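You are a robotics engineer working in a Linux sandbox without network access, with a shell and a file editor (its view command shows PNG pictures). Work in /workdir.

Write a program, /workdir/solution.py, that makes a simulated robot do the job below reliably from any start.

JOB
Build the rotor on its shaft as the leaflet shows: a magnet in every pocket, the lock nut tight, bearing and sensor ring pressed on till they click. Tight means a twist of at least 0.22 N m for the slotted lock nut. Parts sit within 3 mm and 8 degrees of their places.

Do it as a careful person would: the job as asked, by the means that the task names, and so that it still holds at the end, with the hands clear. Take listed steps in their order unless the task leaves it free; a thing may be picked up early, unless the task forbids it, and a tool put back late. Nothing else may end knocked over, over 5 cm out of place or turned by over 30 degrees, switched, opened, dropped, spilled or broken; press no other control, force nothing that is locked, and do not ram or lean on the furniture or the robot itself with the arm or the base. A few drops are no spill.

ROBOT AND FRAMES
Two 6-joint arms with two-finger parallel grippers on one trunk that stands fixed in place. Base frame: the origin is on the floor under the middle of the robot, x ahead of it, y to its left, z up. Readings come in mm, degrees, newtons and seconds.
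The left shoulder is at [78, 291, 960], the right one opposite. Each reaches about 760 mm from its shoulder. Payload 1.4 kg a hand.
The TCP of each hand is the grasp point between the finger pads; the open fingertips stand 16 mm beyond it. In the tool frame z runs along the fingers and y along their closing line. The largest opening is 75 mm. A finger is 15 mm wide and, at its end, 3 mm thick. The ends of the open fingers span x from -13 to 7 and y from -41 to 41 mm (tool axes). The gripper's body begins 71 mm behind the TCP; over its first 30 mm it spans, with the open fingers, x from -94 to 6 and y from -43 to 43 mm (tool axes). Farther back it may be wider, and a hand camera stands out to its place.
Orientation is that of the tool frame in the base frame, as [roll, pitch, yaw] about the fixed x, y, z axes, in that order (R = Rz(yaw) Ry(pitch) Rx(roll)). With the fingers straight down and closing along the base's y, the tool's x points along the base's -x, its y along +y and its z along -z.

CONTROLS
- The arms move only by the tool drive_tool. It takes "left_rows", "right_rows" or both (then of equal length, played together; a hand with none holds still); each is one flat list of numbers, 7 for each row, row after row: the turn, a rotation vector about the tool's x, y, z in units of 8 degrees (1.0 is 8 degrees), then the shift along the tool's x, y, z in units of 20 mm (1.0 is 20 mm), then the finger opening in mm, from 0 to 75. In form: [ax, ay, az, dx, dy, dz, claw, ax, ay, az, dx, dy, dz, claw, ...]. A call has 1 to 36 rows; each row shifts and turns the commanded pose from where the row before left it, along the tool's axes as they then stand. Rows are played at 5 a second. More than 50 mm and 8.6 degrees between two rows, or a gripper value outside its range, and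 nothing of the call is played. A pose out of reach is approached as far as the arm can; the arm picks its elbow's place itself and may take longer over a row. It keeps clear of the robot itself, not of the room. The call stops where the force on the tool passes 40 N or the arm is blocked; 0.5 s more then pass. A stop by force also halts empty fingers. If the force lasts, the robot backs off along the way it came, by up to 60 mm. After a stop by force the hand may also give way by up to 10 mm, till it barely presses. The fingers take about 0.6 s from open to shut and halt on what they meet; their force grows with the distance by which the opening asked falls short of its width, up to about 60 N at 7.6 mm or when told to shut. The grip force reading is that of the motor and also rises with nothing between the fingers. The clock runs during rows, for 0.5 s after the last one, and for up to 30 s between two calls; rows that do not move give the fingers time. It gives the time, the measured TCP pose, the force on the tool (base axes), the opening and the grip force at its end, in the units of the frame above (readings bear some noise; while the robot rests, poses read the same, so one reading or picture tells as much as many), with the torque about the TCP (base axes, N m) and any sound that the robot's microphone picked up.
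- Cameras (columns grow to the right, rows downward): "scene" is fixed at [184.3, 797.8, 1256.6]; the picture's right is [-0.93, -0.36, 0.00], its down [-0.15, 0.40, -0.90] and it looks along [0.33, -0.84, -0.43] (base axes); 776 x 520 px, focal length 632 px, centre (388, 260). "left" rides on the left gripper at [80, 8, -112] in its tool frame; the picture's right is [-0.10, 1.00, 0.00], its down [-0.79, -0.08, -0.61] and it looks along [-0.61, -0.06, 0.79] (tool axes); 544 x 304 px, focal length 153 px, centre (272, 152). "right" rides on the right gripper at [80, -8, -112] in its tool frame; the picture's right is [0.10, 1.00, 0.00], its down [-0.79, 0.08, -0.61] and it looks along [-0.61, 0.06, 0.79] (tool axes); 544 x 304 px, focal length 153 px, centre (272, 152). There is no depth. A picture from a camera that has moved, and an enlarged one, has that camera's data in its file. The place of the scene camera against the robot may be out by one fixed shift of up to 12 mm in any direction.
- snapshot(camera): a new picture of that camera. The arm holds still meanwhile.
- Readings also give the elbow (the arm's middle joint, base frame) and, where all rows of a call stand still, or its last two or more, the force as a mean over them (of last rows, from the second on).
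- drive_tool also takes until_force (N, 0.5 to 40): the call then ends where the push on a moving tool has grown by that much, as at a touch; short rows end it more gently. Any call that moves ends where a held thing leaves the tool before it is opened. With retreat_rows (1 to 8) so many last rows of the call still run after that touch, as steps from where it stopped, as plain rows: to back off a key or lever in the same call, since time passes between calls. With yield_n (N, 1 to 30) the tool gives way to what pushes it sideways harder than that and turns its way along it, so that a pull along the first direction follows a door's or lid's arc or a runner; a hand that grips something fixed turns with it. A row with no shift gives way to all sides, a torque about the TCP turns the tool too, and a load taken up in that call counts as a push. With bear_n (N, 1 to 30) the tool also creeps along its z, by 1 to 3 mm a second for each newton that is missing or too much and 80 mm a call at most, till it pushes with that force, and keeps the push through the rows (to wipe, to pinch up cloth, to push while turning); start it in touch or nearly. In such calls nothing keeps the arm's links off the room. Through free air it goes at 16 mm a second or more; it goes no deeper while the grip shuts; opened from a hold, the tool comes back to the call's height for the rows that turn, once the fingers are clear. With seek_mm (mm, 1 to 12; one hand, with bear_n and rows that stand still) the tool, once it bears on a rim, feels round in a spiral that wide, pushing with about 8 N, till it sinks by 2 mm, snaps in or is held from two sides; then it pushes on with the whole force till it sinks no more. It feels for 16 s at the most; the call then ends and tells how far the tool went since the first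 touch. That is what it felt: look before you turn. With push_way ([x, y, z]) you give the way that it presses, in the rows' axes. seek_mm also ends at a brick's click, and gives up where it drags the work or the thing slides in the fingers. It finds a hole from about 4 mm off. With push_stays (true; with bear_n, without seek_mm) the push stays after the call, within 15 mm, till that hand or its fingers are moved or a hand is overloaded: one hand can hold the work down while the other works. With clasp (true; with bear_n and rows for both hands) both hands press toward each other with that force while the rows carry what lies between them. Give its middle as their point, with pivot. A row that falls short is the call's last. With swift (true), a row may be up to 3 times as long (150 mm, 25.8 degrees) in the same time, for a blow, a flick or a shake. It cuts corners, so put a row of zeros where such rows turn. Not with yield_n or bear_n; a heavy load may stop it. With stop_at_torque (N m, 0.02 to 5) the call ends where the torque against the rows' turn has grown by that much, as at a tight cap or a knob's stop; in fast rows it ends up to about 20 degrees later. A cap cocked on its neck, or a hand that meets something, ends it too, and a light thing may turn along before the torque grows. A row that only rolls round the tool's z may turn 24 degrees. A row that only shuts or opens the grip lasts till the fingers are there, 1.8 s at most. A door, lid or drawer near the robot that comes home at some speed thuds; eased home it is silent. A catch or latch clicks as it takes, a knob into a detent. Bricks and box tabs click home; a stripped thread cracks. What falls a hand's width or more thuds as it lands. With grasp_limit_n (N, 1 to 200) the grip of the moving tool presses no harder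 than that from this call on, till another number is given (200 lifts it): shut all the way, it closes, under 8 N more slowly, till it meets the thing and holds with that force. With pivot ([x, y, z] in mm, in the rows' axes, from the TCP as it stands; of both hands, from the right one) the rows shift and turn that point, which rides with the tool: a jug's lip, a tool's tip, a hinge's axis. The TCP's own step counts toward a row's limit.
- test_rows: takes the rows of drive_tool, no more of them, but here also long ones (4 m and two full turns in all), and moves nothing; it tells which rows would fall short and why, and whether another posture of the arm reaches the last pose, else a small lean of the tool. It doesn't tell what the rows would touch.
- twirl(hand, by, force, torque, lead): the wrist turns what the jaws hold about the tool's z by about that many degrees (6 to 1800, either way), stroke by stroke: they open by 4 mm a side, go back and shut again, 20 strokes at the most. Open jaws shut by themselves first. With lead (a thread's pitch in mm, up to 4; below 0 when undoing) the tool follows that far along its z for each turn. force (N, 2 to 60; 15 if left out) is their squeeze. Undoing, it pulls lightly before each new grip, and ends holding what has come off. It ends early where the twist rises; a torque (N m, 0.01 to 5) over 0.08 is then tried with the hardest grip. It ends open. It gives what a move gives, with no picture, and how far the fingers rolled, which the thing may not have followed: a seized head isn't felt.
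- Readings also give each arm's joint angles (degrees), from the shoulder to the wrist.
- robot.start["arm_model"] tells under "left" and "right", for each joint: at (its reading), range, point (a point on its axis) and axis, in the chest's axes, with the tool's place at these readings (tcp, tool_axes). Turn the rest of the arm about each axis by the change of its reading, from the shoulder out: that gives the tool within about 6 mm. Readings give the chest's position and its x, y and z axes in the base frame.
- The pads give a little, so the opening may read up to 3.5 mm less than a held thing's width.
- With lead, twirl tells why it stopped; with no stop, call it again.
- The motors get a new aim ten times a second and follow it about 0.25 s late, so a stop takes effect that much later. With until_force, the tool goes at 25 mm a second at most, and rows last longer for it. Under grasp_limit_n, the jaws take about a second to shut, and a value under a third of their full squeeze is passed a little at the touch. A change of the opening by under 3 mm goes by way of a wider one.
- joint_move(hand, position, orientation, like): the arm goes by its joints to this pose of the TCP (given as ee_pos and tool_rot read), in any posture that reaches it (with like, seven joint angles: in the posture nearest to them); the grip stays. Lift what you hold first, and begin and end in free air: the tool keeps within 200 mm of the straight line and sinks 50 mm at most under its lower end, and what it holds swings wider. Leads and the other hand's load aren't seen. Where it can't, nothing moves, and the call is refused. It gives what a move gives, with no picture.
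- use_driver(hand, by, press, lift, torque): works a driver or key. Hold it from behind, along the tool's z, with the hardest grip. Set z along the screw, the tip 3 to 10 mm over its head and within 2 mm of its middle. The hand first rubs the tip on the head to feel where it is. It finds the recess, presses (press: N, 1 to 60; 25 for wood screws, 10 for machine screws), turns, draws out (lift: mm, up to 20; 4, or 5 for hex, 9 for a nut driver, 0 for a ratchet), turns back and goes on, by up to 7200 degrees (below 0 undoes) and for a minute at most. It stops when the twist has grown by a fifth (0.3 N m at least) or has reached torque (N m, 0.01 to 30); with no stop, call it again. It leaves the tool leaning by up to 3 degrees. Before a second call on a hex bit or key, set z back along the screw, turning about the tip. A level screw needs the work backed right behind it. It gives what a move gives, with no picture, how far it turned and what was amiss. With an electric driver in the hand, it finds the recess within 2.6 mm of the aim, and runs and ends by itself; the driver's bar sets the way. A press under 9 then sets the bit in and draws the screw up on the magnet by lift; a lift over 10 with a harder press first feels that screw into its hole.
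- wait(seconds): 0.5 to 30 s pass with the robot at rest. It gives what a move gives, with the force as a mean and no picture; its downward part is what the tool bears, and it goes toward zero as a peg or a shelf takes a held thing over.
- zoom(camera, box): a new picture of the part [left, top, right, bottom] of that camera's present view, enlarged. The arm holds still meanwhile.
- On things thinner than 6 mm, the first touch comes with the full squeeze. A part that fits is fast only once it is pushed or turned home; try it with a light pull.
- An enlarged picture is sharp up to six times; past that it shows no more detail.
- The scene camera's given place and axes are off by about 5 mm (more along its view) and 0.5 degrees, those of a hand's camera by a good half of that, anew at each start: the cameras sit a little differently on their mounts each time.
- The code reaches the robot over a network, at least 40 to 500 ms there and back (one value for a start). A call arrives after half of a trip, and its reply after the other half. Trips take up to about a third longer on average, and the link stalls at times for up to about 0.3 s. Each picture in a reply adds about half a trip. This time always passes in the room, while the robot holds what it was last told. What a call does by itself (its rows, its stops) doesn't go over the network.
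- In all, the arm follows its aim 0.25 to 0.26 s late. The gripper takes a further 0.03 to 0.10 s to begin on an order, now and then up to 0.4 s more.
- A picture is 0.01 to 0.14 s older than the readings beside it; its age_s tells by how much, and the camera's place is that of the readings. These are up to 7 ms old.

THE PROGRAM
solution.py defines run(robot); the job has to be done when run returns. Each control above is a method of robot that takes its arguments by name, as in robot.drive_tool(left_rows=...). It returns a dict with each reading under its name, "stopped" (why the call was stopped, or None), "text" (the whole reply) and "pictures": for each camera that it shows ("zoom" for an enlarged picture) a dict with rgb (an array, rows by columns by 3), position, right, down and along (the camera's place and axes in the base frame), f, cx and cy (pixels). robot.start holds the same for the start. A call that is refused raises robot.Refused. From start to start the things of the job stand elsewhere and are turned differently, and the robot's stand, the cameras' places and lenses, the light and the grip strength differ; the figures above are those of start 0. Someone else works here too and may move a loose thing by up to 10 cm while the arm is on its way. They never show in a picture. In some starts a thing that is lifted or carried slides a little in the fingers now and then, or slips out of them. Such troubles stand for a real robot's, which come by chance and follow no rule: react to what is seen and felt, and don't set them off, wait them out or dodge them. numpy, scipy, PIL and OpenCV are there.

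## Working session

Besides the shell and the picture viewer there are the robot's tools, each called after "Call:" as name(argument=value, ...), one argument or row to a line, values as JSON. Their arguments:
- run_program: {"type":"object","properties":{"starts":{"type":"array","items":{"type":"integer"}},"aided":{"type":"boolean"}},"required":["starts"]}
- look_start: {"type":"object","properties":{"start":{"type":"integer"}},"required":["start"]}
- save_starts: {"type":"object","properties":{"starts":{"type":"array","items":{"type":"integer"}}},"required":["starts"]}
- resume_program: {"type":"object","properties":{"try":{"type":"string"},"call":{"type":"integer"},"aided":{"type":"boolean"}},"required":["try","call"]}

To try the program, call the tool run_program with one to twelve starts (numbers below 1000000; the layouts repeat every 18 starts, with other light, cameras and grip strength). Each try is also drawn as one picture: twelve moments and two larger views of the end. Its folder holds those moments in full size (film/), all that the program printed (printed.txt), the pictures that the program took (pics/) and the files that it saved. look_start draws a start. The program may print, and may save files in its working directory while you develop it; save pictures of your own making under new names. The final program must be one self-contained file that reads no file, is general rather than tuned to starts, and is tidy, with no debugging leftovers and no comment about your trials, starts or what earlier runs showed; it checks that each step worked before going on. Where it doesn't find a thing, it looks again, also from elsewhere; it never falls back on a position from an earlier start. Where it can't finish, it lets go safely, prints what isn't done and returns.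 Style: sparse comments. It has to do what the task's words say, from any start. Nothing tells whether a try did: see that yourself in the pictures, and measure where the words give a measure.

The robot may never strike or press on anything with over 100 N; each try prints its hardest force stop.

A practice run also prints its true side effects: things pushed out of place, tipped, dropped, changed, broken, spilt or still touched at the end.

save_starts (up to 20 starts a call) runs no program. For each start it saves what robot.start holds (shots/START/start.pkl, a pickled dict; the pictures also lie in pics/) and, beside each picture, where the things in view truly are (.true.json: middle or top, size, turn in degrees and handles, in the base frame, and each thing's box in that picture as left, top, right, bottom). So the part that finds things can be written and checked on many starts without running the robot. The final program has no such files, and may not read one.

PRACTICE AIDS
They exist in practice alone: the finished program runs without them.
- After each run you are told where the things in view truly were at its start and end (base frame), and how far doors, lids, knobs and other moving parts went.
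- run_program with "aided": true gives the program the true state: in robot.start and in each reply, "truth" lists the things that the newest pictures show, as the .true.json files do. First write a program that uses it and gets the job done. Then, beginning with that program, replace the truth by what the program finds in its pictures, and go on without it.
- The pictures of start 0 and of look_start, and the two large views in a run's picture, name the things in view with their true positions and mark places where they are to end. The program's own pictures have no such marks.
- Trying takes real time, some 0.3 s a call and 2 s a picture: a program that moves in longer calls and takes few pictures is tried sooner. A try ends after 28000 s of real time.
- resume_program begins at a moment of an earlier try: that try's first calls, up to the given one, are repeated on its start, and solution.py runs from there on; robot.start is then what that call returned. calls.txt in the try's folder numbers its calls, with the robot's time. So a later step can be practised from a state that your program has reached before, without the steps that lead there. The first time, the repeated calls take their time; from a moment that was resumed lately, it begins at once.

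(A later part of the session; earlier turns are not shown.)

```bash
cd /workdir; cat src/i_magnets.py src/l_run.py src/h_build.py
```

```text
# ---------------------------------------------------------------- magnets

TIPPED = rot_y(8)  # a magnet enters with its leading edge lowest
# where that edge lands, along and across the hand's heading, and how far it is dragged; 0 is the pocket's far wall
ENTRIES = [(-3.4, 0, -1), (-3.4, 0, 2), (-5.8, 0, -1), (-3.8, 0.5, 1), (-3.8, -0.5, 1), (-1, 0, 5), (-8, 0, -1),
           (-3.4, 1.0, 1), (-3.4, -1.0, 1)]
POCKET_TOP = Shape([outline(rectangle(-2.5, 2.5, -8.5, 8.5), 0, 0, 0.9, 1.0)], [])


def leading_edge(grip):
    return np.array([(MAGNET_SIZE[:2].sum() - grip.width) / 2, 0.0, 0.0])


def tipped_at(mouth, grip, x, y=0.0):
    return mouth @ frame(leading_edge(grip) + [x, y, 0], TIPPED) @ frame(-leading_edge(grip))


def mouth_of(stack_pose, k):
    return stack_pose @ upright(0, 0, SHAPES["stack"].height, POCKET_ANGLES[k]) @ frame((POCKET_RADIUS, 0, 0))


class MagnetFitter(Builder):

    def ways_into_pocket(self, mouth):
        def stance(at, grip):
            return tipped_at(raised(at, -6), grip, -0.5), grip.width + (4 if grip is FACE_GRIP else 0), -0.6

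        ways = self.ways("magnet", mouth, self.obstacles(), 30, stance)
        return charged(ways, lambda way: (min(0, way.lean - 25) / 20) ** 2 + repeats(way, self.top_stack().tried))

    def next_magnet(self, stack, pockets):
        """The magnet and pocket to do next, such that the later ones are left with suitable magnets too."""
        mouths = [mouth_of(stack.pose, k) for k in pockets]
        if self.all("stack"):
            mouths += [raised(mouth_of(stack.pose, k), stack.shape.height) for k in range(6)]
        magnets = self.all("magnet")
        ways_out, ways_in = [self.ways_out(m) for m in magnets], [self.ways_into_pocket(m) for m in mouths]
        plans = [[paired(out, into) for out in ways_out] for into in ways_in]
        costs = np.array([[plan.cost if plan else 60 for plan in row] for row in plans])
        pairs = [(i, j) for i, j in zip(*linear_sum_assignment(costs)) if i < len(pockets)]
        i, j = min(pairs, key=lambda p: costs[p] + (20 if plans[p[0]][p[1]] and self.parked(plans[p[0]][p[1]].pick.arm) else 0))
        return magnets[j], pockets[i], ways_in[i]

    def add_magnet(self):
        stack = self.top_stack()
        magnet, k, ways_in = self.next_magnet(stack, stack.empty)
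        way = self.fetch(magnet, ways_in)
        self.insert(way, facing(mouth_of(stack.pose, k), way))
        magnet.pose = raised(mouth_of(stack.pose, k), -MAGNET_SIZE[2])
        if not self.filled(way.arm, stack, k):
            magnet.lose()
            raise Trouble("a magnet missed its pocket")
        self.note_filled(magnet, stack, k)

    def note_filled(self, magnet, stack, k):
        magnet.pose, magnet.built = raised(mouth_of(stack.pose, k), -MAGNET_SIZE[2]), True
        stack.empty.remove(k)

    def filled(self, arm, stack, k):
        """Whether a magnet's light top lies flush in this pocket."""
        inside = np.array([(x, y, 0) for x in (-1, 0, 1) for y in range(-6, 7, 2)])
        for q in [None] + list(self.lookouts(arm))[::-1]:
            if q is not None:
                self.travel(arm, q)
            eye = self.lens[arm.side]
            eye.camera, blockers = arm.pose @ arm.mount, [(FIXTURE, self.fixture.pose), (HandShape(arm.width), arm.pose)]
            if eye.blocked(apply(mouth_of(stack.pose, k), inside), blockers, 1.5).mean() > 0.3:
                continue
            view = self.look(arm.side, padded(stack.outer_points(), 8))
            fit = locate(view, stack.shape, stack.pose, [5, 5, 5, 0.5, 0.5, 2], 6, None, blockers)
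            if fit.score < 0.5:
                continue
            mouth = mouth_of(fit.pose, k)
            light, face = (np.median(view.sample(view.rgb, view.project(P[~view.blocked(P, blockers)])))
                           for P in (apply(mouth, inside), apply(fit.pose, circle(26.8, 26)[:, :3])))
            top = refine([view], POCKET_TOP, mouth, mouth, [0.4, 0.4, 0.4, 0.3, 0.3, 1.5], blockers, (3, 2, 2))
            note("filled", light / face, top.score)
            return light > 0.6 * face and top.score > 0.5
        raise Trouble("a pocket cannot be seen")

    def see_pocket(self, arm, mouth):
        """The pocket's mouth as this hand sees it now."""
        stack, magnet = self.top_stack(), arm.held
        magnet.pose = arm.pose @ arm.grip
        view = self.look(arm.side, padded(np.vstack([magnet.outer_points(), stack.outer_points()]), 3))
        fit = locate(view, stack.shape, stack.pose, [5, 5, 5, 0.5, 0.5, 2], 6, None, self.blockers(stack))
        if fit.score < 0.45:
            raise Trouble("the stack is not seen under the magnet")
        return fit.pose @ inv(stack.pose) @ mouth

    def insert(self, way, mouth):
        arm, tried = way.arm, self.top_stack().tried
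        tried.append(way)
        self.travel(arm, arm.solve(raised(tipped_at(mouth, way.grip, -3), 22) @ inv(arm.facing)))
        self.check_hold(arm)
        seen = self.see_pocket(arm, mouth)
        for *aim, end in ENTRIES:
            seen = self.enter(way, mouth, seen, aim, end)
            at = inv(seen) @ arm.pose @ arm.facing
            depth = -apply(at, leading_edge(way.grip))[2]
            note(" seen", untwist(at))
            if depth > 3 and at[0, 3] < 3.5 and abs(at[1, 3]) < 2.5:
                break
            arm.follow([arm.joints + arm.step_for(arm.grip[:3, 3], UP * (4 + depth))], 4)
        else:
            raise Trouble("a magnet does not go into its pocket")
        tried.pop()
        self.let_go(arm, way.grip.width + 6)
        arm.rise(28)

    def enter(self, way, mouth, seen, aim, end):
        """Lands the held magnet's leading edge in the pocket and drags it in; gives the mouth as last seen."""
        arm = way.arm
        edge = apply(arm.facing, leading_edge(way.grip))

        def at():
            return apply(inv(seen) @ arm.pose, edge) - leading_edge(way.grip)

        def above(height):
            return frame(-arm.drift(edge)[0] * height) @ tipped_at(seen, way.grip, *aim) @ inv(arm.facing)

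        arm.move(above(7), 8)
        seen = self.see_pocket(arm, mouth)
        note(" hover", at())
        for _ in range(5):
            height = at()[2]
            miss = apply(above(np.clip(height, 2.5, 8)), edge) - apply(arm.pose, edge)
            turn = -yaw_of(inv(seen) @ arm.pose @ arm.facing)
            if (abs(miss @ seen[:3, :2]) < [1.5, 0.5]).all() and abs(turn) < 1.5 and height > 0.7:
                break
            arm.trim(edge, miss, turn)
            note(" trim", at())
        for _ in range(3):
            if at()[2] > 0.3:
                arm.lower(edge, at()[2] + 2.5)
        note(" touch", at())
        for reach in (end + 1.5, end + 4.5, end + 8):
            x, y, z = at()
            steps = [arm.step_for(edge, seen[:3, :3] @ [reach - x, -y, depth - z]) for depth in (min(z, 0) - 3, -11)]
            arm.follow(arm.joints + steps, 2, abs(steps[-1]) > 0.01, learn=False)
            note(" drag", at())
            if at()[2] < -4.5 or at()[0] > end:
                break
        return self.see_pocket(arm, mouth)


# ---------------------------------------------------------------- the job

class Job(Tidier):

    def steps_left(self):
        """What remains to be done, in the leaflet's order, as name and action."""
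        discs, stacks = len(self.all("disc", True)), self.all("stack", True)
        empty = [len(stack.empty) for stack in sorted(stacks, key=lambda p: p.pose[2, 3])] + [6, 6]
        steps = [("lower disc", discs < 1, lambda: self.add_keyed("disc")),
                 ("lower stack", len(stacks) < 1, lambda: self.add_keyed("stack")),
                 (f"{empty[0]} lower magnets", empty[0], self.add_magnet),
                 ("upper stack", len(stacks) < 2, lambda: self.add_keyed("stack")),
                 (f"{empty[1]} upper magnets", empty[1], self.add_magnet),
                 ("upper disc", discs < 2, lambda: self.add_keyed("disc")),
                 ("lock nut", not self.all("nut", True), self.start_nut),
                 ("tightening the nut", not self.tight, self.tighten_nut),
                 ("bearing", not self.all("bearing", True), lambda: self.press_on("bearing")),
                 ("sensor ring", not self.all("ring", True), lambda: self.press_on("ring"))]
        return [(name, action) for name, left, action in steps if left]

    def build(self):
        troubles = 0
        while self.steps_left():
            try:
                if troubles:
                    self.tidy()
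                if len(self.built()) == 1:
                    self.clear_early()
                for name, action in self.steps_left()[:1]:
                    note("STEP", name)
                    action()
                troubles = 0
            except Exception as trouble:
                note("TROUBLE", trouble)
                troubles += 1
                if troubles > 9 or isinstance(trouble, Hopeless):
                    raise

    def withdraw(self):
        try:
            self.free_hands()
            if self.fixture:
                arm = min(self.arms.values(), key=self.parked)
                self.travel(arm, next(self.lookouts(arm), self.park_joints(arm)))
        except Exception as trouble:
            print("While withdrawing:", trouble)


def run(robot):
    job = Job(robot)
    try:
        job.survey()
        job.build()
    except Exception as trouble:
        print("Stopped:", trouble)
    job.withdraw()
    left = [name for name, _ in job.steps_left()]
    print("Not done: " + ", ".join(left) if left else "The rotor is built.")
# ---------------------------------------------------------------- discs and stacks

COLLAR = 51.0
KEY_TOP = 113.0
LEDGES = [SHAFT_TOP, 142.0, 131.0, 116.0, KEY_TOP]
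SLACK = {"disc": 3.0, "stack": 3.0, "nut": 2.5, "bearing": 1.3, "ring": 0.7}
# pushes on a part that rests on a ledge: their length, and their angle to the way in which the axis seems to lie
NUDGES = [(2.5, 0), (4.5, 0), (7, 0), (4, 180), (7, 180), (5, 90), (5, 270)]


class Builder(Picker):

    def built(self):
        return [p for p in self.parts if p.built]

    def top_stack(self):
        return max(self.all("stack", True), key=lambda p: p.pose[2, 3])

    def top(self):
        """Height above the table at which the next part will sit."""
        return COLLAR + sum(p.shape.height for p in self.built() if p.kind in ("disc", "stack"))

    def drop(self, way):
        """How far above its seat a part must be let go for the hand to clear the shaft's end."""
        room = 72 / math.cos(math.radians(way.lean)) + way.grip.height - 3
        return max(0.0, SHAFT_TOP - self.top() - room)

    def ways_onto_shaft(self, kind):
        seat = self.fixture.pose @ frame((0, 0, self.top()))
        ways = self.ways(kind, seat, self.obstacles(*self.built()), SHAFT_TOP + 16 - self.top())
        return charged(ways, lambda way: (min(0, way.lean - 25) / 20) ** 2 + (self.drop(way) / 17) ** 2)

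    def see_shaft(self, arm, part=None):
        """The fixture's pose as this hand sees it now; a held part is measured in the same picture."""
        shape, top = FIXTURE, self.top()
        points = circle(48, 14, step=20)[:, :3]
        capped = top > KEY_TOP and not (part and part.kind == "disc")
        if capped:
            body = Cylinder(29, COLLAR, top)
            shape = Shape([FIXTURE.fixed, circle(29, top, step=2), circle(29, top - 8, step=2)],
                          FIXTURE.solids + [body], FIXTURE.round_solids + [body])
            points = np.vstack([circle(29, top - 14, step=15)[:, :3], [0, 0, SHAFT_TOP]])
        points = apply(self.fixture.pose, points)
        if arm.held:
            arm.held.pose = arm.pose @ arm.grip
        if arm.held or part:
            points = np.vstack([points, (arm.held or part).outer_points()])
        view = self.look(arm.side, padded(points, 5))
        if arm.held:
            self.check_hold(arm, view, 6)
        covered = [p for p in self.built() if capped and p.kind in ("disc", "stack", "magnet")]
        fit = locate(view, shape, self.fixture.pose, [3, 3, 2, 0.3, 0.3, 0.5], 6, None, self.blockers(self.fixture, *covered))
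        return (fit.pose if fit.score > 0.5 else self.fixture.pose), view

    def measure(self, arm, part):
        """How high a part that was let go sits on the shaft, and the fixture's pose as seen with it."""
        F, view = self.see_shaft(arm, part)
        prior, sigma = F @ inv(self.fixture.pose) @ part.pose, [0.5, 0.5, 4, 0.4, 0.4, 5]
        fit = locate(view, part.shape, prior, sigma, 4, turns(90, 6) if part.kind == "nut" else None, self.blockers(part), 6)
        if fit.score < 0.45:
            return None, F
        part.pose = self.fixture.pose @ inv(F) @ fit.pose
        return (inv(F) @ fit.pose)[2, 3], F

    def thread_on(self, arm, until):
        """Works the held part down over the shaft's steps, to below this height; gives the fixture's pose for it."""
        kind, foot = arm.held.kind, arm.grip[:3, 3]
        turn = upright(0, 0, 0, 0 if kind in GRIP_ANGLES else yaw_of(inv(self.fixture.pose) @ arm.pose @ arm.grip))
        twists, nudges = itertools.cycle([-5, 5, -10, 10]), {z: itertools.cycle(NUDGES) for z in LEDGES}
        for k in range(24):
            F = self.see_shaft(arm)[0] @ turn
            at = inv(F) @ arm.held.pose
            height, off = at[2, 3], at[:3, 3] * [1, 1, 0]
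            note("at", untwist(at))
            if height < until:
                return F @ upright(0, 0, 0, yaw_of(at))
            if height > SHAFT_TOP - 1 and k > 8:
                break
            ledge = min(LEDGES, key=lambda z: abs(height - z))
            resting = abs(height - ledge) < 1.0
            if height > SHAFT_TOP + 1 and k < 4 and (norm(off) > SLACK[kind] or tilt_of(at) > 2):
                self.steer(arm, F @ frame((0, 0, SHAFT_TOP + 4)) @ inv(arm.grip), foot, SLACK[kind] / 2)
            elif resting and height < KEY_TOP + 1:
                arm.move(F @ upright(0, 0, KEY_TOP - 7, next(twists)) @ inv(arm.grip), 2)
            elif resting:
                length, angle = next(nudges[ledge])
                push = F[:3, :3] @ rot_z(angle) @ (-off * (1 + length / max(norm(off), 0.3)) - 6 * UP)
                arm.follow([arm.joints + arm.step_for(foot, push)], 1.5, learn=False)
            elif kind == "ring":
                arm.lower(foot, height - until + 3)
            else:
                below = max(until - 4, next(z for z in (137, 123, 106) if z < height - 3))
                arm.move(F @ frame((0, 0, below)) @ inv(arm.grip), 5, learn=False)
        raise Trouble(f"a {kind} does not go down the shaft")

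    def add_keyed(self, kind):
        ways_in = self.ways_onto_shaft(kind)
        plans = {p: paired(self.ways_out(p), ways_in) for p in self.all(kind)}
        part = min(plans, key=lambda p: plans[p].cost if plans[p] else math.inf)
        way = self.fetch(part, ways_in)
        arm, seat = way.arm, self.top()
        self.travel(arm, arm.solve(self.fixture.pose @ frame((0, 0, SHAFT_TOP + 16)) @ inv(arm.grip)))
        F = self.thread_on(arm, max(KEY_TOP - 4, seat + 1))
        arm.move(F @ frame((0, 0, seat + self.drop(way))) @ inv(arm.grip), 8, learn=False)
        self.let_go(arm, 75)
        part.pose, part.built = self.fixture.pose @ frame((0, 0, seat)), True
        arm.rise(25)
        height, _ = self.measure(arm, part)
        note("SEAT", seat, height)
        if height is None or height > seat + 1.8:
            part.built = False
            part.lose()
            raise Trouble(f"a {kind} is not seen on its seat")
        part.pose = self.fixture.pose @ frame((0, 0, seat))
```

```bash
cd /workdir; cat src/g_pick.py
```

```text
# ---------------------------------------------------------------- picking up and setting down

# height, setback and aside place the fingertips' corner, from the middle of the part's foot
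Grip = collections.namedtuple("Grip", "width opening height setback squeeze weight aside", defaults=[0.0])
Way = collections.namedtuple("Way", "cost arm lean grip heading")
Plan = collections.namedtuple("Plan", "cost pick put stage")

GRIPS = {"disc": Grip(58.0, 75, 1.8, 2.0, 40, 1.5), "stack": Grip(58.0, 75, 14.0, 2.0, 60, 3.6),
         "nut": Grip(30.0, 44, 3.2, 3.0, 60, 0.4), "bearing": Grip(32.0, 46, 2.5, 3.0, 60, 0.4),
         "ring": Grip(34.0, 48, 2.5, 3.0, 60, 0.1), "magnet": Grip(16.6, 27, 14.5, 1.2, 60, 0.1)}
FACE_GRIP = Grip(4.6, 16, 14.5, 4.0, 60, 0.1)
GRIP_ANGLES = {"disc": (10, 360), "stack": (10, 360), "magnet": (90, 180)}  # step and period
LEANS = range(5, 56, 5)
HOVER = 50.0
RELAY_COST = 14.0
AWKWARD = 8.0
BORES = {"disc": 9.1, "stack": 9.1, "nut": 8.2, "bearing": 6.0, "ring": 4.5}
FINGER_CORNER = np.array([FINGER_EDGE, 0, FINGER_TIP])
SHUT_TIPS = np.vstack([np.linspace(a, b, 30) for s in (-1, 1) for a, b in itertools.combinations(FINGERS[s][0].corners, 2)])


def hand_on(grip, lean):
    """The tool's pose on an upright part whose x is along the hand's heading."""
    R = leaning(0, lean)
    return frame([-grip.setback, grip.aside, grip.height] - R @ FINGER_CORNER, R)


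def facing(pose, way):
    return upright(*pose[:3, 3], way.heading)


def hand_at(pose, way):
    return facing(pose, way) @ hand_on(way.grip, way.lean)


def hooked(R, bore):
    """How deep the shut fingertips can sink into a bore, and the tool's pose then, from the bore's mouth."""
    P = SHUT_TIPS @ R.T
    for depth in (5, 4, 3, 2, 1):
        level = P[:, 2].min() + depth
        sunk = P[P[:, 2] < level, :2]
        middle = (sunk.min(0) + sunk.max(0)) / 2
        if norm(sunk - middle, axis=1).max() < 0.85 * bore:
            break
    return depth, frame(-np.r_[middle, level], R)


def cheapest(ways):
    return min((way.cost for way in ways.values()), default=math.inf)


def squared(grip):
    """A magnet's pose in the hand once the pads have pressed its sides square to them."""
    k = np.argmax(abs(grip[1, :3]))
    R = rot(np.degrees(np.cross(grip[:3, k], [0, np.sign(grip[1, k]), 0]))) @ grip[:3, :3]
    return frame(apply(grip, MAGNET_MIDDLE) * [1, 0, 1], R) @ frame(-MAGNET_MIDDLE)


def charged(ways, extra):
    return {key: way._replace(cost=way.cost + extra(way)) for key, way in ways.items()}


def repeats(way, tried):
    """A charge for ways that resemble those that came to nothing."""
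    return sum(4.0 for t in tried if t.arm is way.arm and abs(t.lean - way.lean) < 8 and abs(wrap(t.heading - way.heading)) < 20)


def paired(ways_out, ways_in, weight=2.0):
    """The cheapest pair of ways that hold the part alike, or None."""
    plans = [Plan(ways_out[k].cost + weight * ways_in[k].cost, ways_out[k], ways_in[k], None)
             for k in ways_out if k in ways_in]
    return min(plans, key=lambda p: p.cost, default=None)


class Picker(Bench):

    def strain(self, arm, M, heading, rise):
        """How awkward this tool pose is, up to rise mm above it; infinite if out of reach."""
        aside = wrap(heading - bearing_from(arm.side, M[:3, 3]))
        qs = [None] if abs(aside) > 115 else [arm.solve(raised(M, dz)) for dz in (0, rise)]
        spare = min(map(margin, qs))
        if spare < 3 or room_to_stand(M) < 3:
            return math.inf
        return (aside / 55) ** 2 + max(0.0, 10 - spare) ** 2 / 15 + (max(0.0, 52 - min(q[2] for q in qs)) / 7) ** 2

    def crowding(self, M, width, cloud, least):
        room = min(self.clearance(raised(M, dz), width, cloud) for dz in (0, 12, 30))
        return math.inf if room < least else max(0.0, least + 7 - room) ** 2 / 12

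    def ways(self, kind, pose, cloud, rise=HOVER, stance=None, known=None):
        """The best way to hold a part at this pose, for each arm, lean and angle between hand and part.

        stance(facing, grip) gives the part's pose, the fingers' opening and the least room, if not the usual ones.
        """
        step, period = GRIP_ANGLES.get(kind, (10, 10))
        best, known = {}, {} if known is None else known
        for angle, lean in itertools.product(range(0, 360, step), LEANS):
            grip = FACE_GRIP if kind == "magnet" and angle % 180 else GRIPS[kind]
            heading = yaw_of(pose) + angle
            name = grip, round(heading) % 360, lean
            if name not in known:
                at = upright(*pose[:3, 3], heading)
                at, width, least = stance(at, grip) if stance else (at, grip.opening, 1.0)
                M = at @ hand_on(grip, lean)
                costs = np.array([self.strain(arm, M, heading, rise) for arm in self.arms.values()])
                if costs.min() < math.inf:
                    crowding = self.crowding(M, width, cloud, least)
                    if crowding == math.inf and not stance:
                        grip = grip._replace(opening=grip.width + 6)
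                        crowding = 6 + self.crowding(M, grip.opening, cloud, 0.5)
                    costs += crowding + (max(0, lean - 30) / 14) ** 2
                known[name] = grip, costs
            grip, costs = known[name]
            for arm, cost in zip(self.arms.values(), costs):
                key = arm, lean, angle % period
                if cost < (best[key].cost if key in best else math.inf):
                    best[key] = Way(cost, arm, lean, grip, heading)
        return best

    def ways_out(self, part):
        return charged(self.ways(part.kind, part.pose, self.obstacles(part)), lambda way: repeats(way, part.tried))

    def free_spots(self, part):
        """Clear places well inside the table's edge, some within reach of both arms."""
        strays = cv2.erode((self.strays("scene") < 0).astype(np.uint8), np.ones((3, 3), np.uint8)) > 0
        spots = lattice(range(300, 600, 15), range(-450, 451, 15))
        spots = spots[self.off_table(spots) < -60]
        room = cKDTree(np.vstack([self.obstacles(part)[:, :2], GRID[strays & (self.off_table(GRID) < -15)]])).query(spots)[0]
        wanted = 35 + GRIPS[part.kind].opening / 2
        anchors = [(400, y) for y in (0, 110, -110, 280, -280)]
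        return [spots[np.argmin(norm(spots - a, axis=1) + 20 * (wanted - room).clip(0))] for a in anchors]

    def plan(self, part, ways_in):
        """How to hold the part for its goal: at once, or after setting it down elsewhere."""
        ways_out = self.ways_out(part)
        best = paired(ways_out, ways_in)
        if best and best.cost < RELAY_COST + 2 * cheapest(ways_in):
            return best
        cloud = self.obstacles(part)
        for spot in self.free_spots(part):
            known = {}
            for yaw in range(0, GRIP_ANGLES.get(part.kind, (10, 10))[1], 10):
                stage = upright(*spot, TABLE, yaw)
                ways = self.ways(part.kind, stage, cloud, known=known)
                first, second = paired(ways_out, ways, 1), paired(ways, ways_in)
                cost = first.cost + second.cost + RELAY_COST if first and second else math.inf
                if cost < (best.cost if best else math.inf):
                    best = Plan(cost, first.pick, first.put, stage)
        if best is None:
            raise Trouble(f"a {part.kind} lies where no hand can take it")
        return best

    def sight_tray(self, view, tray, span):
        """A groove in the tray's sides looks like its rim; inside the true rim the top is evenly light."""
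        sigma, blockers = [span, span, 3, 0.7, 0.7, span / 2], self.blockers(tray)

        def merit(fit):
            P = apply(fit.pose, TRAY_BORDER)
            uv = view.project(P)
            light = view.sample(view.rgb, uv).mean(1)[view.inside(uv) & ~view.blocked(P, view.blockers + blockers)]
            return fit.score + (np.mean(light > 0.88 * np.median(light)) if len(light) else 0)

        first = locate(view, SLOTTED_TRAY, tray.pose, sigma, span, turns(12, 4) if span > 8 else None, blockers)
        fit = max((refine([view], SLOTTED_TRAY, first.pose @ frame(d), tray.pose, sigma, blockers, (7, 5, 3, 2, 2))
                   for d in lattice((-5, 0, 5), (-5, 0, 5), [0])), key=merit)
        return fit.pose if fit.score > 0.65 and fit.count > 50 else None

    def move_tray(self, tray, pose):
        tray.pose = pose
        for magnet in self.parts:
            if magnet.tray is tray:
                magnet.pose = pose @ magnet.slot

    def sight(self, arm, part, span=14.0):
        """Measures a resting part from this hand; a magnet on a tray is measured by its tray."""
        if part.tray:
            pose = self.sight_tray(self.look(arm.side, padded(part.tray.outer_points(), span)), part.tray, span)
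            if pose is not None:
                self.move_tray(part.tray, pose)
            return pose is not None
        view = self.look(arm.side, padded(part.outer_points(), span + 4), 5)
        variants = turns(part.shape.symmetry, 6) if span > 8 and part.kind != "magnet" else None
        sigma = spread(part.pose, span, 0.7 if part.kind == "magnet" else 1.5, 0.5, 4)
        fit = locate(view, part.shape, part.pose, sigma, span, variants, self.blockers(part), 6)
        if fit.score < LEAST_SCORE.get(part.kind, 0.62) - (0.2 if part.askew and part.kind in BORES else 0.07) or fit.count < 40:
            return False
        part.pose = fit.pose if part.askew else levelled(fit.pose, fit.pose[2, 3])
        return True

    def confirm(self, arm, part, span=14.0):
        if not self.sight(arm, part, span):
            (part.tray or part).lose()
            raise Trouble(f"a {part.kind} is not where it was")

    def hooks(self, part, cloud):
        """The best ways to sink shut fingertips into a part's bore, as cost, arm, heading and the tool's pose."""
        mouth, options = apply(part.pose, UP * part.shape.height), []
        for aside, lean, roll in itertools.product(range(-60, 61, 15), range(20, 61, 5), range(-60, 61, 30)):
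            depth, M = hooked(leaning(0, lean) @ rot_z(roll), BORES[part.kind])
            for arm in self.arms.values():
                heading = bearing_from(arm.side, mouth) + aside
                hook = upright(*mouth, heading) @ M
                cost = self.strain(arm, hook, heading, HOVER)
                if cost < math.inf:
                    cost += self.crowding(hook, 0, cloud, 1) + (5 - depth) ** 2 + abs(roll) / 30 + lean / 30
                    options.append((cost, arm, heading, hook))
        return sorted(options, key=lambda o: o[0])[:12]

    def plan_drag(self, part):
        """The best short drag along the table: the cost of taking the part after it, the arm, its pose and the shift."""
        cloud = self.obstacles(part)
        hooks, tree = self.hooks(part, cloud), cKDTree(cloud[:, :2])
        options = [(math.inf, math.inf, None, None, None)]
        for reach, angle in itertools.product((25, 50), range(0, 360, 30)):
            shifts = np.outer(np.linspace(0, reach, 5), rot_z(angle)[:, 0])
            room = tree.query(part.spot + shifts[:, :2])[0] - part.shape.radius
            if room[1:].min() < min(room[0], 3) or self.off_table(part.spot + shifts[-1, :2]) > -45:
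                continue
            cost, arm, hook = min(((cost + sum(self.strain(arm, frame(d) @ hook, heading, 35) +
                                               self.crowding(frame(d) @ hook, 0, cloud, 1) for d in shifts[2::2]), arm, hook)
                                   for cost, arm, heading, hook in hooks), key=lambda o: o[0], default=(math.inf, None, None))
            if cost < math.inf:
                after = max(cheapest(self.ways(part.kind, frame(d) @ part.pose, cloud)) for d in shifts[3:])
                options.append((after + cost / 3 + reach / 50, after, arm, hook, shifts[-1]))
        return min(options, key=lambda o: o[0])[1:]

    def drag_clear(self, part):
        """Draws a part that is hard to take to a better place, with the shut fingertips in its bore; tells if it tried."""
        if part.kind not in BORES or part.pose[2, 3] > TABLE + 6 or cheapest(self.ways_out(part)) < AWKWARD:
            return False
        cost, arm, hook, shift = self.plan_drag(part)
        note("DRAG", part.kind, cost, arm and (arm.side, shift, arm.solve(hook)))
        if cost >= cheapest(self.ways_out(part)) - 3:
            return False
        planned = part.pose[:3, 3]
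        self.travel(arm, arm.solve(raised(hook, HOVER)), 0)
        self.confirm(arm, part)
        if norm((part.pose[:3, 3] - planned)[:2]) < 12:
            arm.move(raised(frame(part.pose[:3, 3] - planned) @ hook, 14))
            self.confirm(arm, part, 6)
            hook = frame(part.pose[:3, 3] - planned) @ hook
            self.steer(arm, raised(hook, 8), FINGER_CORNER, 1.0)
            arm.move(raised(hook, -1), 4)
            arm.move(frame(shift - UP) @ hook, 6)
            part.pose = frame(shift) @ part.pose
            arm.rise(35)
            self.confirm(arm, part)
        return True

    def approach(self, part, way):
        """Brings the open hand over the part and measures it; gives the way as it now lies, or None if it has moved."""
        arm, planned = way.arm, part.pose
        self.travel(arm, arm.solve(raised(hand_at(planned, way), HOVER)), way.grip.opening)
        part.tried.append(way)
        self.confirm(arm, part)
        part.tried.pop()
        turn = yaw_of(part.pose @ inv(planned)) if part.kind in GRIP_ANGLES and not part.askew else 0
        if abs(turn) < 6 and norm((part.pose - planned)[:2, 3]) < 10:
            return way._replace(heading=way.heading + turn)

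    def fetch(self, part, ways_in):
        """Gets a part into a hand so that it suits one of the ways to put it in; gives that way."""
        for _ in range(6):
            self.drag_clear(part)
            plan = self.plan(part, ways_in)
            note("PLAN", part.kind, plan.cost, plan.pick.arm.side, plan.pick[2], plan.pick.grip.width, plan.pick.heading,
                 plan.put.heading, plan.stage is not None and plan.stage[:2, 3])
            way = self.approach(part, plan.pick)
            if way:
                self.grab(part, way)
                if plan.stage is None:
                    return plan.put
                self.set_down(way.arm, facing(plan.stage, plan.put))
        raise Trouble(f"a {part.kind} could not be picked up")

    def steer(self, arm, goal, point, within):
        """Brings the tool to the goal, judged at a point in the tool's axes, mostly with the wrist alone."""
        for _ in range(4):
            miss = apply(goal, point) - apply(arm.pose, point)
            turn = rotvec(goal[:3, :3] @ arm.pose[:3, :3].T)
            if norm(miss[:2]) < within and abs(miss[2]) < max(within, 0.8) and norm(turn) < 2:
                return
            if norm(miss[:2]) > 4 or abs(miss[2]) > 4 or norm(turn) > 2:
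                arm.move(goal, 8)
            else:
                arm.trim(point, miss, turn[2])

    def headroom(self, p):
        """How far a thing at this place has to rise to be clear of its support and of the shaft."""
        near = self.fixture and norm(p[:2] - self.fixture.spot) < 45
        return max(35.0, TABLE + SHAFT_TOP + 14 - p[2] if near else 0.0)

    def grab(self, part, way):
        """From above the part, closes the fingers on it and lifts it."""
        arm, grip = way.arm, way.grip
        above = part.outer_points()[:, 2].max() - part.pose[2, 3] - grip.height + 5
        part.tried.append(way)
        arm.move(raised(hand_at(part.pose, way), above))
        if not part.tray and (part.kind != "bearing" or way.lean <= 35):
            (self.sight if part.kind == "magnet" else self.confirm)(arm, part, 6)
        goal = hand_at(part.pose, way)
        if grip.opening < grip.width + 10:
            self.steer(arm, raised(goal, above), FINGER_CORNER, 0.8)
        arm.move(raised(goal, 1.5), 8)
        self.steer(arm, goal, FINGER_CORNER, 1.2)
        if (arm.pose - goal)[2, 3] > 4:
            arm.rise(30)
            part.lose()
            raise Trouble(f"the fingers are held up over a {part.kind}")
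        arm.fingers(0, grip.squeeze)
        note("width", arm.width)
        if not max(0.8, grip.width - (3 if part.kind == "magnet" else 5)) < arm.width < grip.width + 1.5:
            part.lose()
            raise Trouble(f"the fingers missed a {part.kind}")
        if part.tray and way.lean <= 35:
            self.sight(arm, part, 5)
        arm.held, arm.grip, arm.weight = part, inv(arm.pose) @ part.pose, grip.weight
        part.tray, part.tried, part.finds = None, [], []
        if part.kind == "magnet":
            arm.grip = squared(arm.grip)
        else:
            arm.grip[1, 3] = 0
        arm.rise(self.headroom(part.foot))
        self.check_hold(arm, span=6)

    def check_hold(self, arm, view=None, span=2.5):
        """Measures how the held part sits in the fingers."""
        part = arm.held
        part.pose = arm.pose @ arm.grip
        view = view or self.look(arm.side, padded(part.outer_points(), 10), 5)
        if part.kind == "magnet":
            return part.askew or self.check_slide(arm, view)
        across = 0.1 if part.kind == "bearing" else 1.0  # its gleaming rims tell little of its distance
        sigma = [across, across, span, 1.5, 1.5, 0.1 if part.kind == "disc" else 1.5] if not part.askew else [2, 2, span, 6, 6, 2]
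        fit = locate(view, part.shape, part.pose, sigma, span, None, self.blockers(part))
        if fit.score < 0.5:
            return False
        part.pose, arm.grip = fit.pose, inv(arm.pose) @ fit.pose
        return True

    def check_slide(self, arm, view):
        """A magnet's mirror faces tell little more than how far it has slid along its length."""
        magnet = arm.held
        slides = [frame((0, 0, dz)) for dz in (0, -2, -4, -6, -8, 2)]
        fit = locate(view, magnet.shape, magnet.pose, [0.3, 0.3, 1.5, 0.3, 0.3, 0.3], 1, slides, self.blockers(magnet), 6)
        slide = (inv(magnet.pose) @ fit.pose)[2, 3]
        if fit.score > 0.5 and abs(slide) > 1.5:
            arm.grip = arm.grip @ frame((0, 0, slide))
        return fit.score > 0.5

    def set_down(self, arm, place, base=None):
        """Rests the held part at this place, whose x is the hand's heading: on its foot, or on another base."""
        def foot():
            return headed(arm.grip if base is None else arm.grip @ base)

        self.travel(arm, arm.solve(raised(place, 30) @ inv(foot())))
        self.check_hold(arm, span=6)
        arm.move(raised(place, 3) @ inv(foot()), 8)
        for _ in range(3):
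            height = (arm.pose @ foot())[2, 3] - TABLE
            if height > -0.3:
                arm.lower(foot()[:3, 3], height + 1.5)
        rest = levelled(arm.pose @ foot()) @ inv(foot()) @ arm.grip
        self.let_go(arm, arm.width + 14).pose = rest
        arm.rise(35)

    def let_go(self, arm, opening):
        part = arm.unload()
        arm.send([arm.rest()] * 5, [0.0] * 2 + [min(float(opening), 75.0)] * 3)
        return part
```

```bash
cd /workdir; cat dev/behind.py; cat dev/wrap.py | head -150; cat dev/replay.py
```

```text
import sys;sys.path.insert(0,'/workdir/dev')
from wrap import *
from rotor import *
import rotor as R,random,copy
LIMIT=1500;ORDER='stack magnet nut magnet disc magnet stack magnet bearing magnet ring magnet stack magnet magnet magnet'
class Enough(BaseException): pass
NAMES={'stack':'stack','magnet':'blank','nut':'nut','disc':'disc','bearing':'bearing','ring':'sensor'}
def truths(b,part):
    """true things of this kind that are no other known part"""
    others=[p for p in b.parts if p.kind==part.kind and p is not part]
    seen={}
    for c in S.calls:
        if c[0]>S.since:
            for t in c[3].get('truth') or []:
                if NAMES[part.kind] in t['name'] and min([norm(p.middle-t['centre']) for p in others]+[99])>9: seen[0]=t
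    t=seen.get(0)
    return t and (t['centre'],t['tilt'],t['foot_top_z'])
def saving(name):
    f=getattr(Tidier,name)
    def g(b,part,views,spot,span):
        os.makedirs('cases',exist_ok=True);vs=[copy.copy(v) for v in views]
        for v in vs: v.rgb=v.rgb.astype('uint8');v._responses=None
        P(open(f'cases/{S.n}.pkl','wb')).dump((b,part,vs,spot,span,truths(b,part),S.drop))
        R.locate=S.locate
        try: return f(b,part,views,spot,span)
        finally: R.locate=S.hooked;log('TRUE',truths(b,part),'spot',spot.round())
    setattr(Tidier,name,g)
def recover(job,part):
    for k in range(9):
        try: job.tidy();return True
        except Hopeless as t: log('HOPELESS',t);return False
        except Exception as t: R.note('TROUBLE',t)
    log('HOPELESS many troubles');return False
def body(robot):
    job=Job(robot);S.bench=job;S.since=0;S.drop=0;res=[]
    rnd=random.Random(int(abs(robot.start['left_ee_pos'][1])*10))
    if not hasattr(Tidier,'sv'): Tidier.sv=1;S.hooked=R.locate
    def nt(*a):
        log(*a)
        if a[0]=='SHOVE': checkpoint(job)
        if a[0]=='TROUBLE' and not isinstance(a[1],Trouble): log('CRASH',traceback.format_exc())
        if a[0] in('TROUBLE','GUESS') and time.time()-S.t0>LIMIT+400: raise Enough()
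    R.note=nt
    try:
        job.survey();job.clear_early();job.add_keyed('disc');job.add_keyed('stack')
        for kind in ['magnet']*8:
            if time.time()-S.t0>LIMIT or not job.top_stack().empty: break
            log('STEP drop',kind,'| real %.0f'%(time.time()-S.t0));checkpoint(job)
            try:
                part,k,ways=job.next_magnet(job.top_stack(),job.top_stack().empty);way=job.fetch(part,ways);arm=way.arm;t=0
                for _ in range(3000):
                    p=job.fixture.spot+rot_z(rnd.uniform(-60,60))[:2,0]*rnd.uniform(36,50)
                    M=upright(*p,TABLE+rnd.uniform(60,120),rnd.uniform(-90,90))@inv(arm.facing)
                    if margin(arm.solve(M))>3 and min(job.clearance(raised(M,d),22,job.obstacles(),apply(arm.grip,part.shape.cloud()[::23])) for d in(0,20,40))>1: break
                job.travel(arm,arm.solve(raised(M,40)));arm.move(M)
                log('INJECT',kind,(arm.pose@arm.grip)[:3,3].round(),'t %.2f'%t);S.drop=S.n
                robot.drive_tool(**{arm.side+'_rows':[0,0,0,0,0,0,min(75,arm.width+5)]*2})
                arm.send([arm.aim]*5)
                log('NOT DROPPED')
            except Trouble as t: log('TROUBLE',t)
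            S.since=S.n;checkpoint(job);t0=time.time()
            ok=recover(job,part)
            if ok:
                S.since=S.n;job.look('scene',padded(part.outer_points(),30));tr=truths(job,part)
                log('CHECK',kind,'built' if part.built else '',part.middle.round(),tr,'%.0fs'%(time.time()-t0))
                if kind=='magnet' and not part.built:
                    for k in range(4):
                        al=job.all;job.all=lambda kd,built=False: [] if (kd,built)==('stack',False) else [part] if (kd,built)==('magnet',False) else al(kd,built)
                        try: nm=job.next_magnet(job.top_stack(),job.top_stack().empty)
                        finally: del job.all
                        job.next_magnet=lambda *a: nm
                        try: job.add_magnet()
                        except Trouble as t: log('TROUBLE',t)
                        finally: del job.next_magnet
                        if part.built or not recover(job,part) or part.built: break
                    ok=part.built;log('USED',ok)
            res.append(kind[0]+'-+'[ok])
            if not ok:
                job.parts.remove(part)
                for a in job.arms.values():
                    if a.held: a.unload();a.fingers(75)
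    except Enough: print('time')
    print(*res)
def run(robot):
    if not hasattr(S,'locate'): S.locate=R.locate
    main(robot,body)
"""dev harness: logs calls, draws fits, keeps checkpoints"""
import sys,os,time,pickle,json,traceback,io,glob
sys.path.insert(0,'/workdir');sys.path.insert(0,'/workdir/dev')
import numpy as np,cv2
import rotor
np.set_printoptions(precision=2,suppress=True,linewidth=220)
class S: n=0;log=None;calls=[];t0=0;bench=None;robot=None;truth=None;k=0;trail=[]
def log(*a):
    print(f'[{S.n}]',*a,file=S.log,flush=True)
class Proxy:
    def __init__(s,r): s._r=r;s.start=r.start;s.Refused=r.Refused
    def __getattr__(s,name):
        if name.startswith('_'): raise AttributeError(name)
        f=getattr(s._r,name)
        def call(**k):
            t=time.time();S.n+=1
            try:r=f(**k)
            except Exception as e: log('REFUSED',name,e);raise
            e={a:b for a,b in r.items() if a!='pictures'}
            if r.get('pictures'): e['pictures']={c:{a:b for a,b in p.items() if a!='rgb'} for c,p in r['pictures'].items()}
            if r.get('truth'): S.truth=r['truth']
            S.calls.append((S.n,name,k,e,time.time()-t))
            if r.get('heard'): log('HEARD',r['heard'])
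            if r.get('stopped') or 'reach' in r.get('text','') or 'ound' in r.get('text',''): log('TEXT',name,r.get('stopped'),'|',' / '.join(l for l in r['text'].split('\n') if not l.startswith(('left_','right_','chest','time_s')))[:400])
            return r
        return call
class P(pickle.Pickler):
    def persistent_id(s,o):
        if isinstance(o,Proxy):return 'robot'
        if isinstance(o,rotor.Shape) and name_of(o)!='Shape': return name_of(o)
class U(pickle.Unpickler):
    def persistent_load(s,i): return S.robot if i=='robot' else rotor.FIXTURE if i=='fixture' else rotor.SHAPES[i] if i in rotor.SHAPES else getattr(rotor,i)
def checkpoint(b,tag=''):
    os.makedirs('ck',exist_ok=True);P(open(f'ck/{S.n}.pkl','wb')).dump(b);log('CHECKPOINT',tag,'real %.0f'%(time.time()-S.t0))
def restore(run,n):
    S.n=n;b=U(open(glob.glob(f'/workdir/runs/{run}*/ck/{n}.pkl')[0],'rb')).load()
    l,r=b.arms['left'],b.arms['right'];l.other,r.other=r,l
    for a in (l,r): a.__dict__.setdefault('clicked',False)
    for p in b.parts: p.__dict__.setdefault('lost',False);p.__dict__.setdefault('tried',[])
    b.__class__=rotor.Job
    return b
def draw(view,items,k=2):
    im=cv2.resize(np.clip(view.rgb,0,255).astype('uint8'),None,fx=k,fy=k,interpolation=cv2.INTER_CUBIC)
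    for shape,M,bl,col in items:
        for a in view.trace(shape,M,bl)[0]: cv2.circle(im,(int(a[0]*k),int(a[1]*k)),1,col,-1)
    return im
def name_of(shape): return 'fixture' if shape is rotor.FIXTURE else ([k for k,v in rotor.SHAPES.items() if v is shape]+[k for k,v in vars(rotor).items() if v is shape]+[type(shape).__name__])[0]
def hook():
    loc=rotor.locate
    def locate(view,shape,prior,sigma,span,variants=None,blockers=(),keep=3):
        f=loc(view,shape,prior,sigma,span,variants,blockers,keep)
        log('  fit',name_of(shape),'%.2f'%f.score,f.count,rotor.untwist(np.linalg.inv(prior)@f.pose))
        view.__dict__.setdefault('drawn',{})[name_of(shape),tuple((f.pose[:3,3]/15).round())]=(shape,f.pose,blockers,(255,0,0) if f.score>.5 else (255,255,0))
        os.makedirs('fit',exist_ok=True);cv2.imwrite(f'fit/{view.__dict__.setdefault("num",S.n)}.jpg',draw(view,view.drawn.values())[...,::-1],[1,85])
        S.k+=1;P(open(f'fit/{view.num}_{S.k}.pkl','wb')).dump((dict(f=view.f,cx=view.centre[0],cy=view.centre[1]),view.camera,view.blockers,shape,prior,sigma,span,variants,blockers,keep,f))
        return f
    rotor.locate=locate;rotor.note=log
    fol=rotor.Arm.follow
    def follow(s,path,*a,**k):
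        q0=s.joints;r=fol(s,path,*a,**k);g=np.atleast_2d(path)[-1]
        S.trail.append((s.side,s.q.copy(),s.aim-s.q+s.sag(s.q),s.way.copy(),s.joints-q0,s.weight,k.get('learn',True)));log('  mv',s.side[0],'dq',(g-q0).round(1),'err',s.joints-g,'mm',s.pose[:3,3]-s.pose_at(g)[:3,3]);return r
    rotor.Arm.follow=follow
def main(robot,body):
    S.log=open('log.txt','w');S.t0=time.time();S.robot=Proxy(robot);S.n=0;S.calls=[]
    rotor.note=log
    try: body(S.robot)
    except Exception: t=traceback.format_exc();log(t);print(t[-150:])
    pickle.dump(S.trail,open('trail.pkl','wb'));S.trail=[];pickle.dump(S.calls,open('calls.pkl','wb'));print('calls',S.n,'real %.0f'%(time.time()-S.t0),'in calls %.0f'%sum(c[4] for c in S.calls))
"""replay.py RUN ck last: reruns the job from a checkpoint against the recorded replies, with fits drawn into /workdir/v/rp"""
import sys;sys.path.insert(0,'/workdir/dev')
from wrap import *
import rotor as R,pics,shutil
from rotor import *
class Done(BaseException): pass
class Tape:
    Refused=type('Refused',(Exception,),{})
    def __init__(s,run,last):
        s.run,s.last=run,last;s.calls={c[0]:c for c in pickle.load(open(glob.glob(f'/workdir/runs/{run}*/calls.pkl')[0],'rb'))};s.start=None
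    def __getattr__(s,name):
        if name.startswith('_'): raise AttributeError(name)
        def call(**k):
            if S.n>s.last: raise Done()
            if S.n not in s.calls: raise s.Refused()
            c=s.calls[S.n]
            if c[1]!=name: print('diverged at',S.n,name,c[1]);raise Done()
            r=dict(c[3])
            if r.get('pictures'): r['pictures']={a:dict(p,rgb=pics.raw(s.run,S.n)) for a,p in r['pictures'].items()}
            return r
        return call
def replay(run,ck,last,body):
    shutil.rmtree('/workdir/v/rp',ignore_errors=True);os.makedirs('/workdir/v/rp');os.chdir('/workdir/v/rp')
    S.log=open('log.txt','w');S.robot=Proxy(Tape(run,last));S.calls=[]
    if not getattr(R,'dev_hooked',0): hook();R.dev_hooked=1
    b=restore(run,ck)
    for p in b.parts: p.__dict__.setdefault('sided',p.kind=='stack')
    try: body(b)
    except Done: pass
    except Trouble as t: log('TROUBLE',t)
    S.log.close();return b
def show(*ns,cols=3):
    import base;base.sheet([cv2.resize(cv2.imread(f'/workdir/v/rp/fit/{n}.jpg')[...,::-1],(544,304),interpolation=cv2.INTER_AREA) for n in ns],cols,'a')
```

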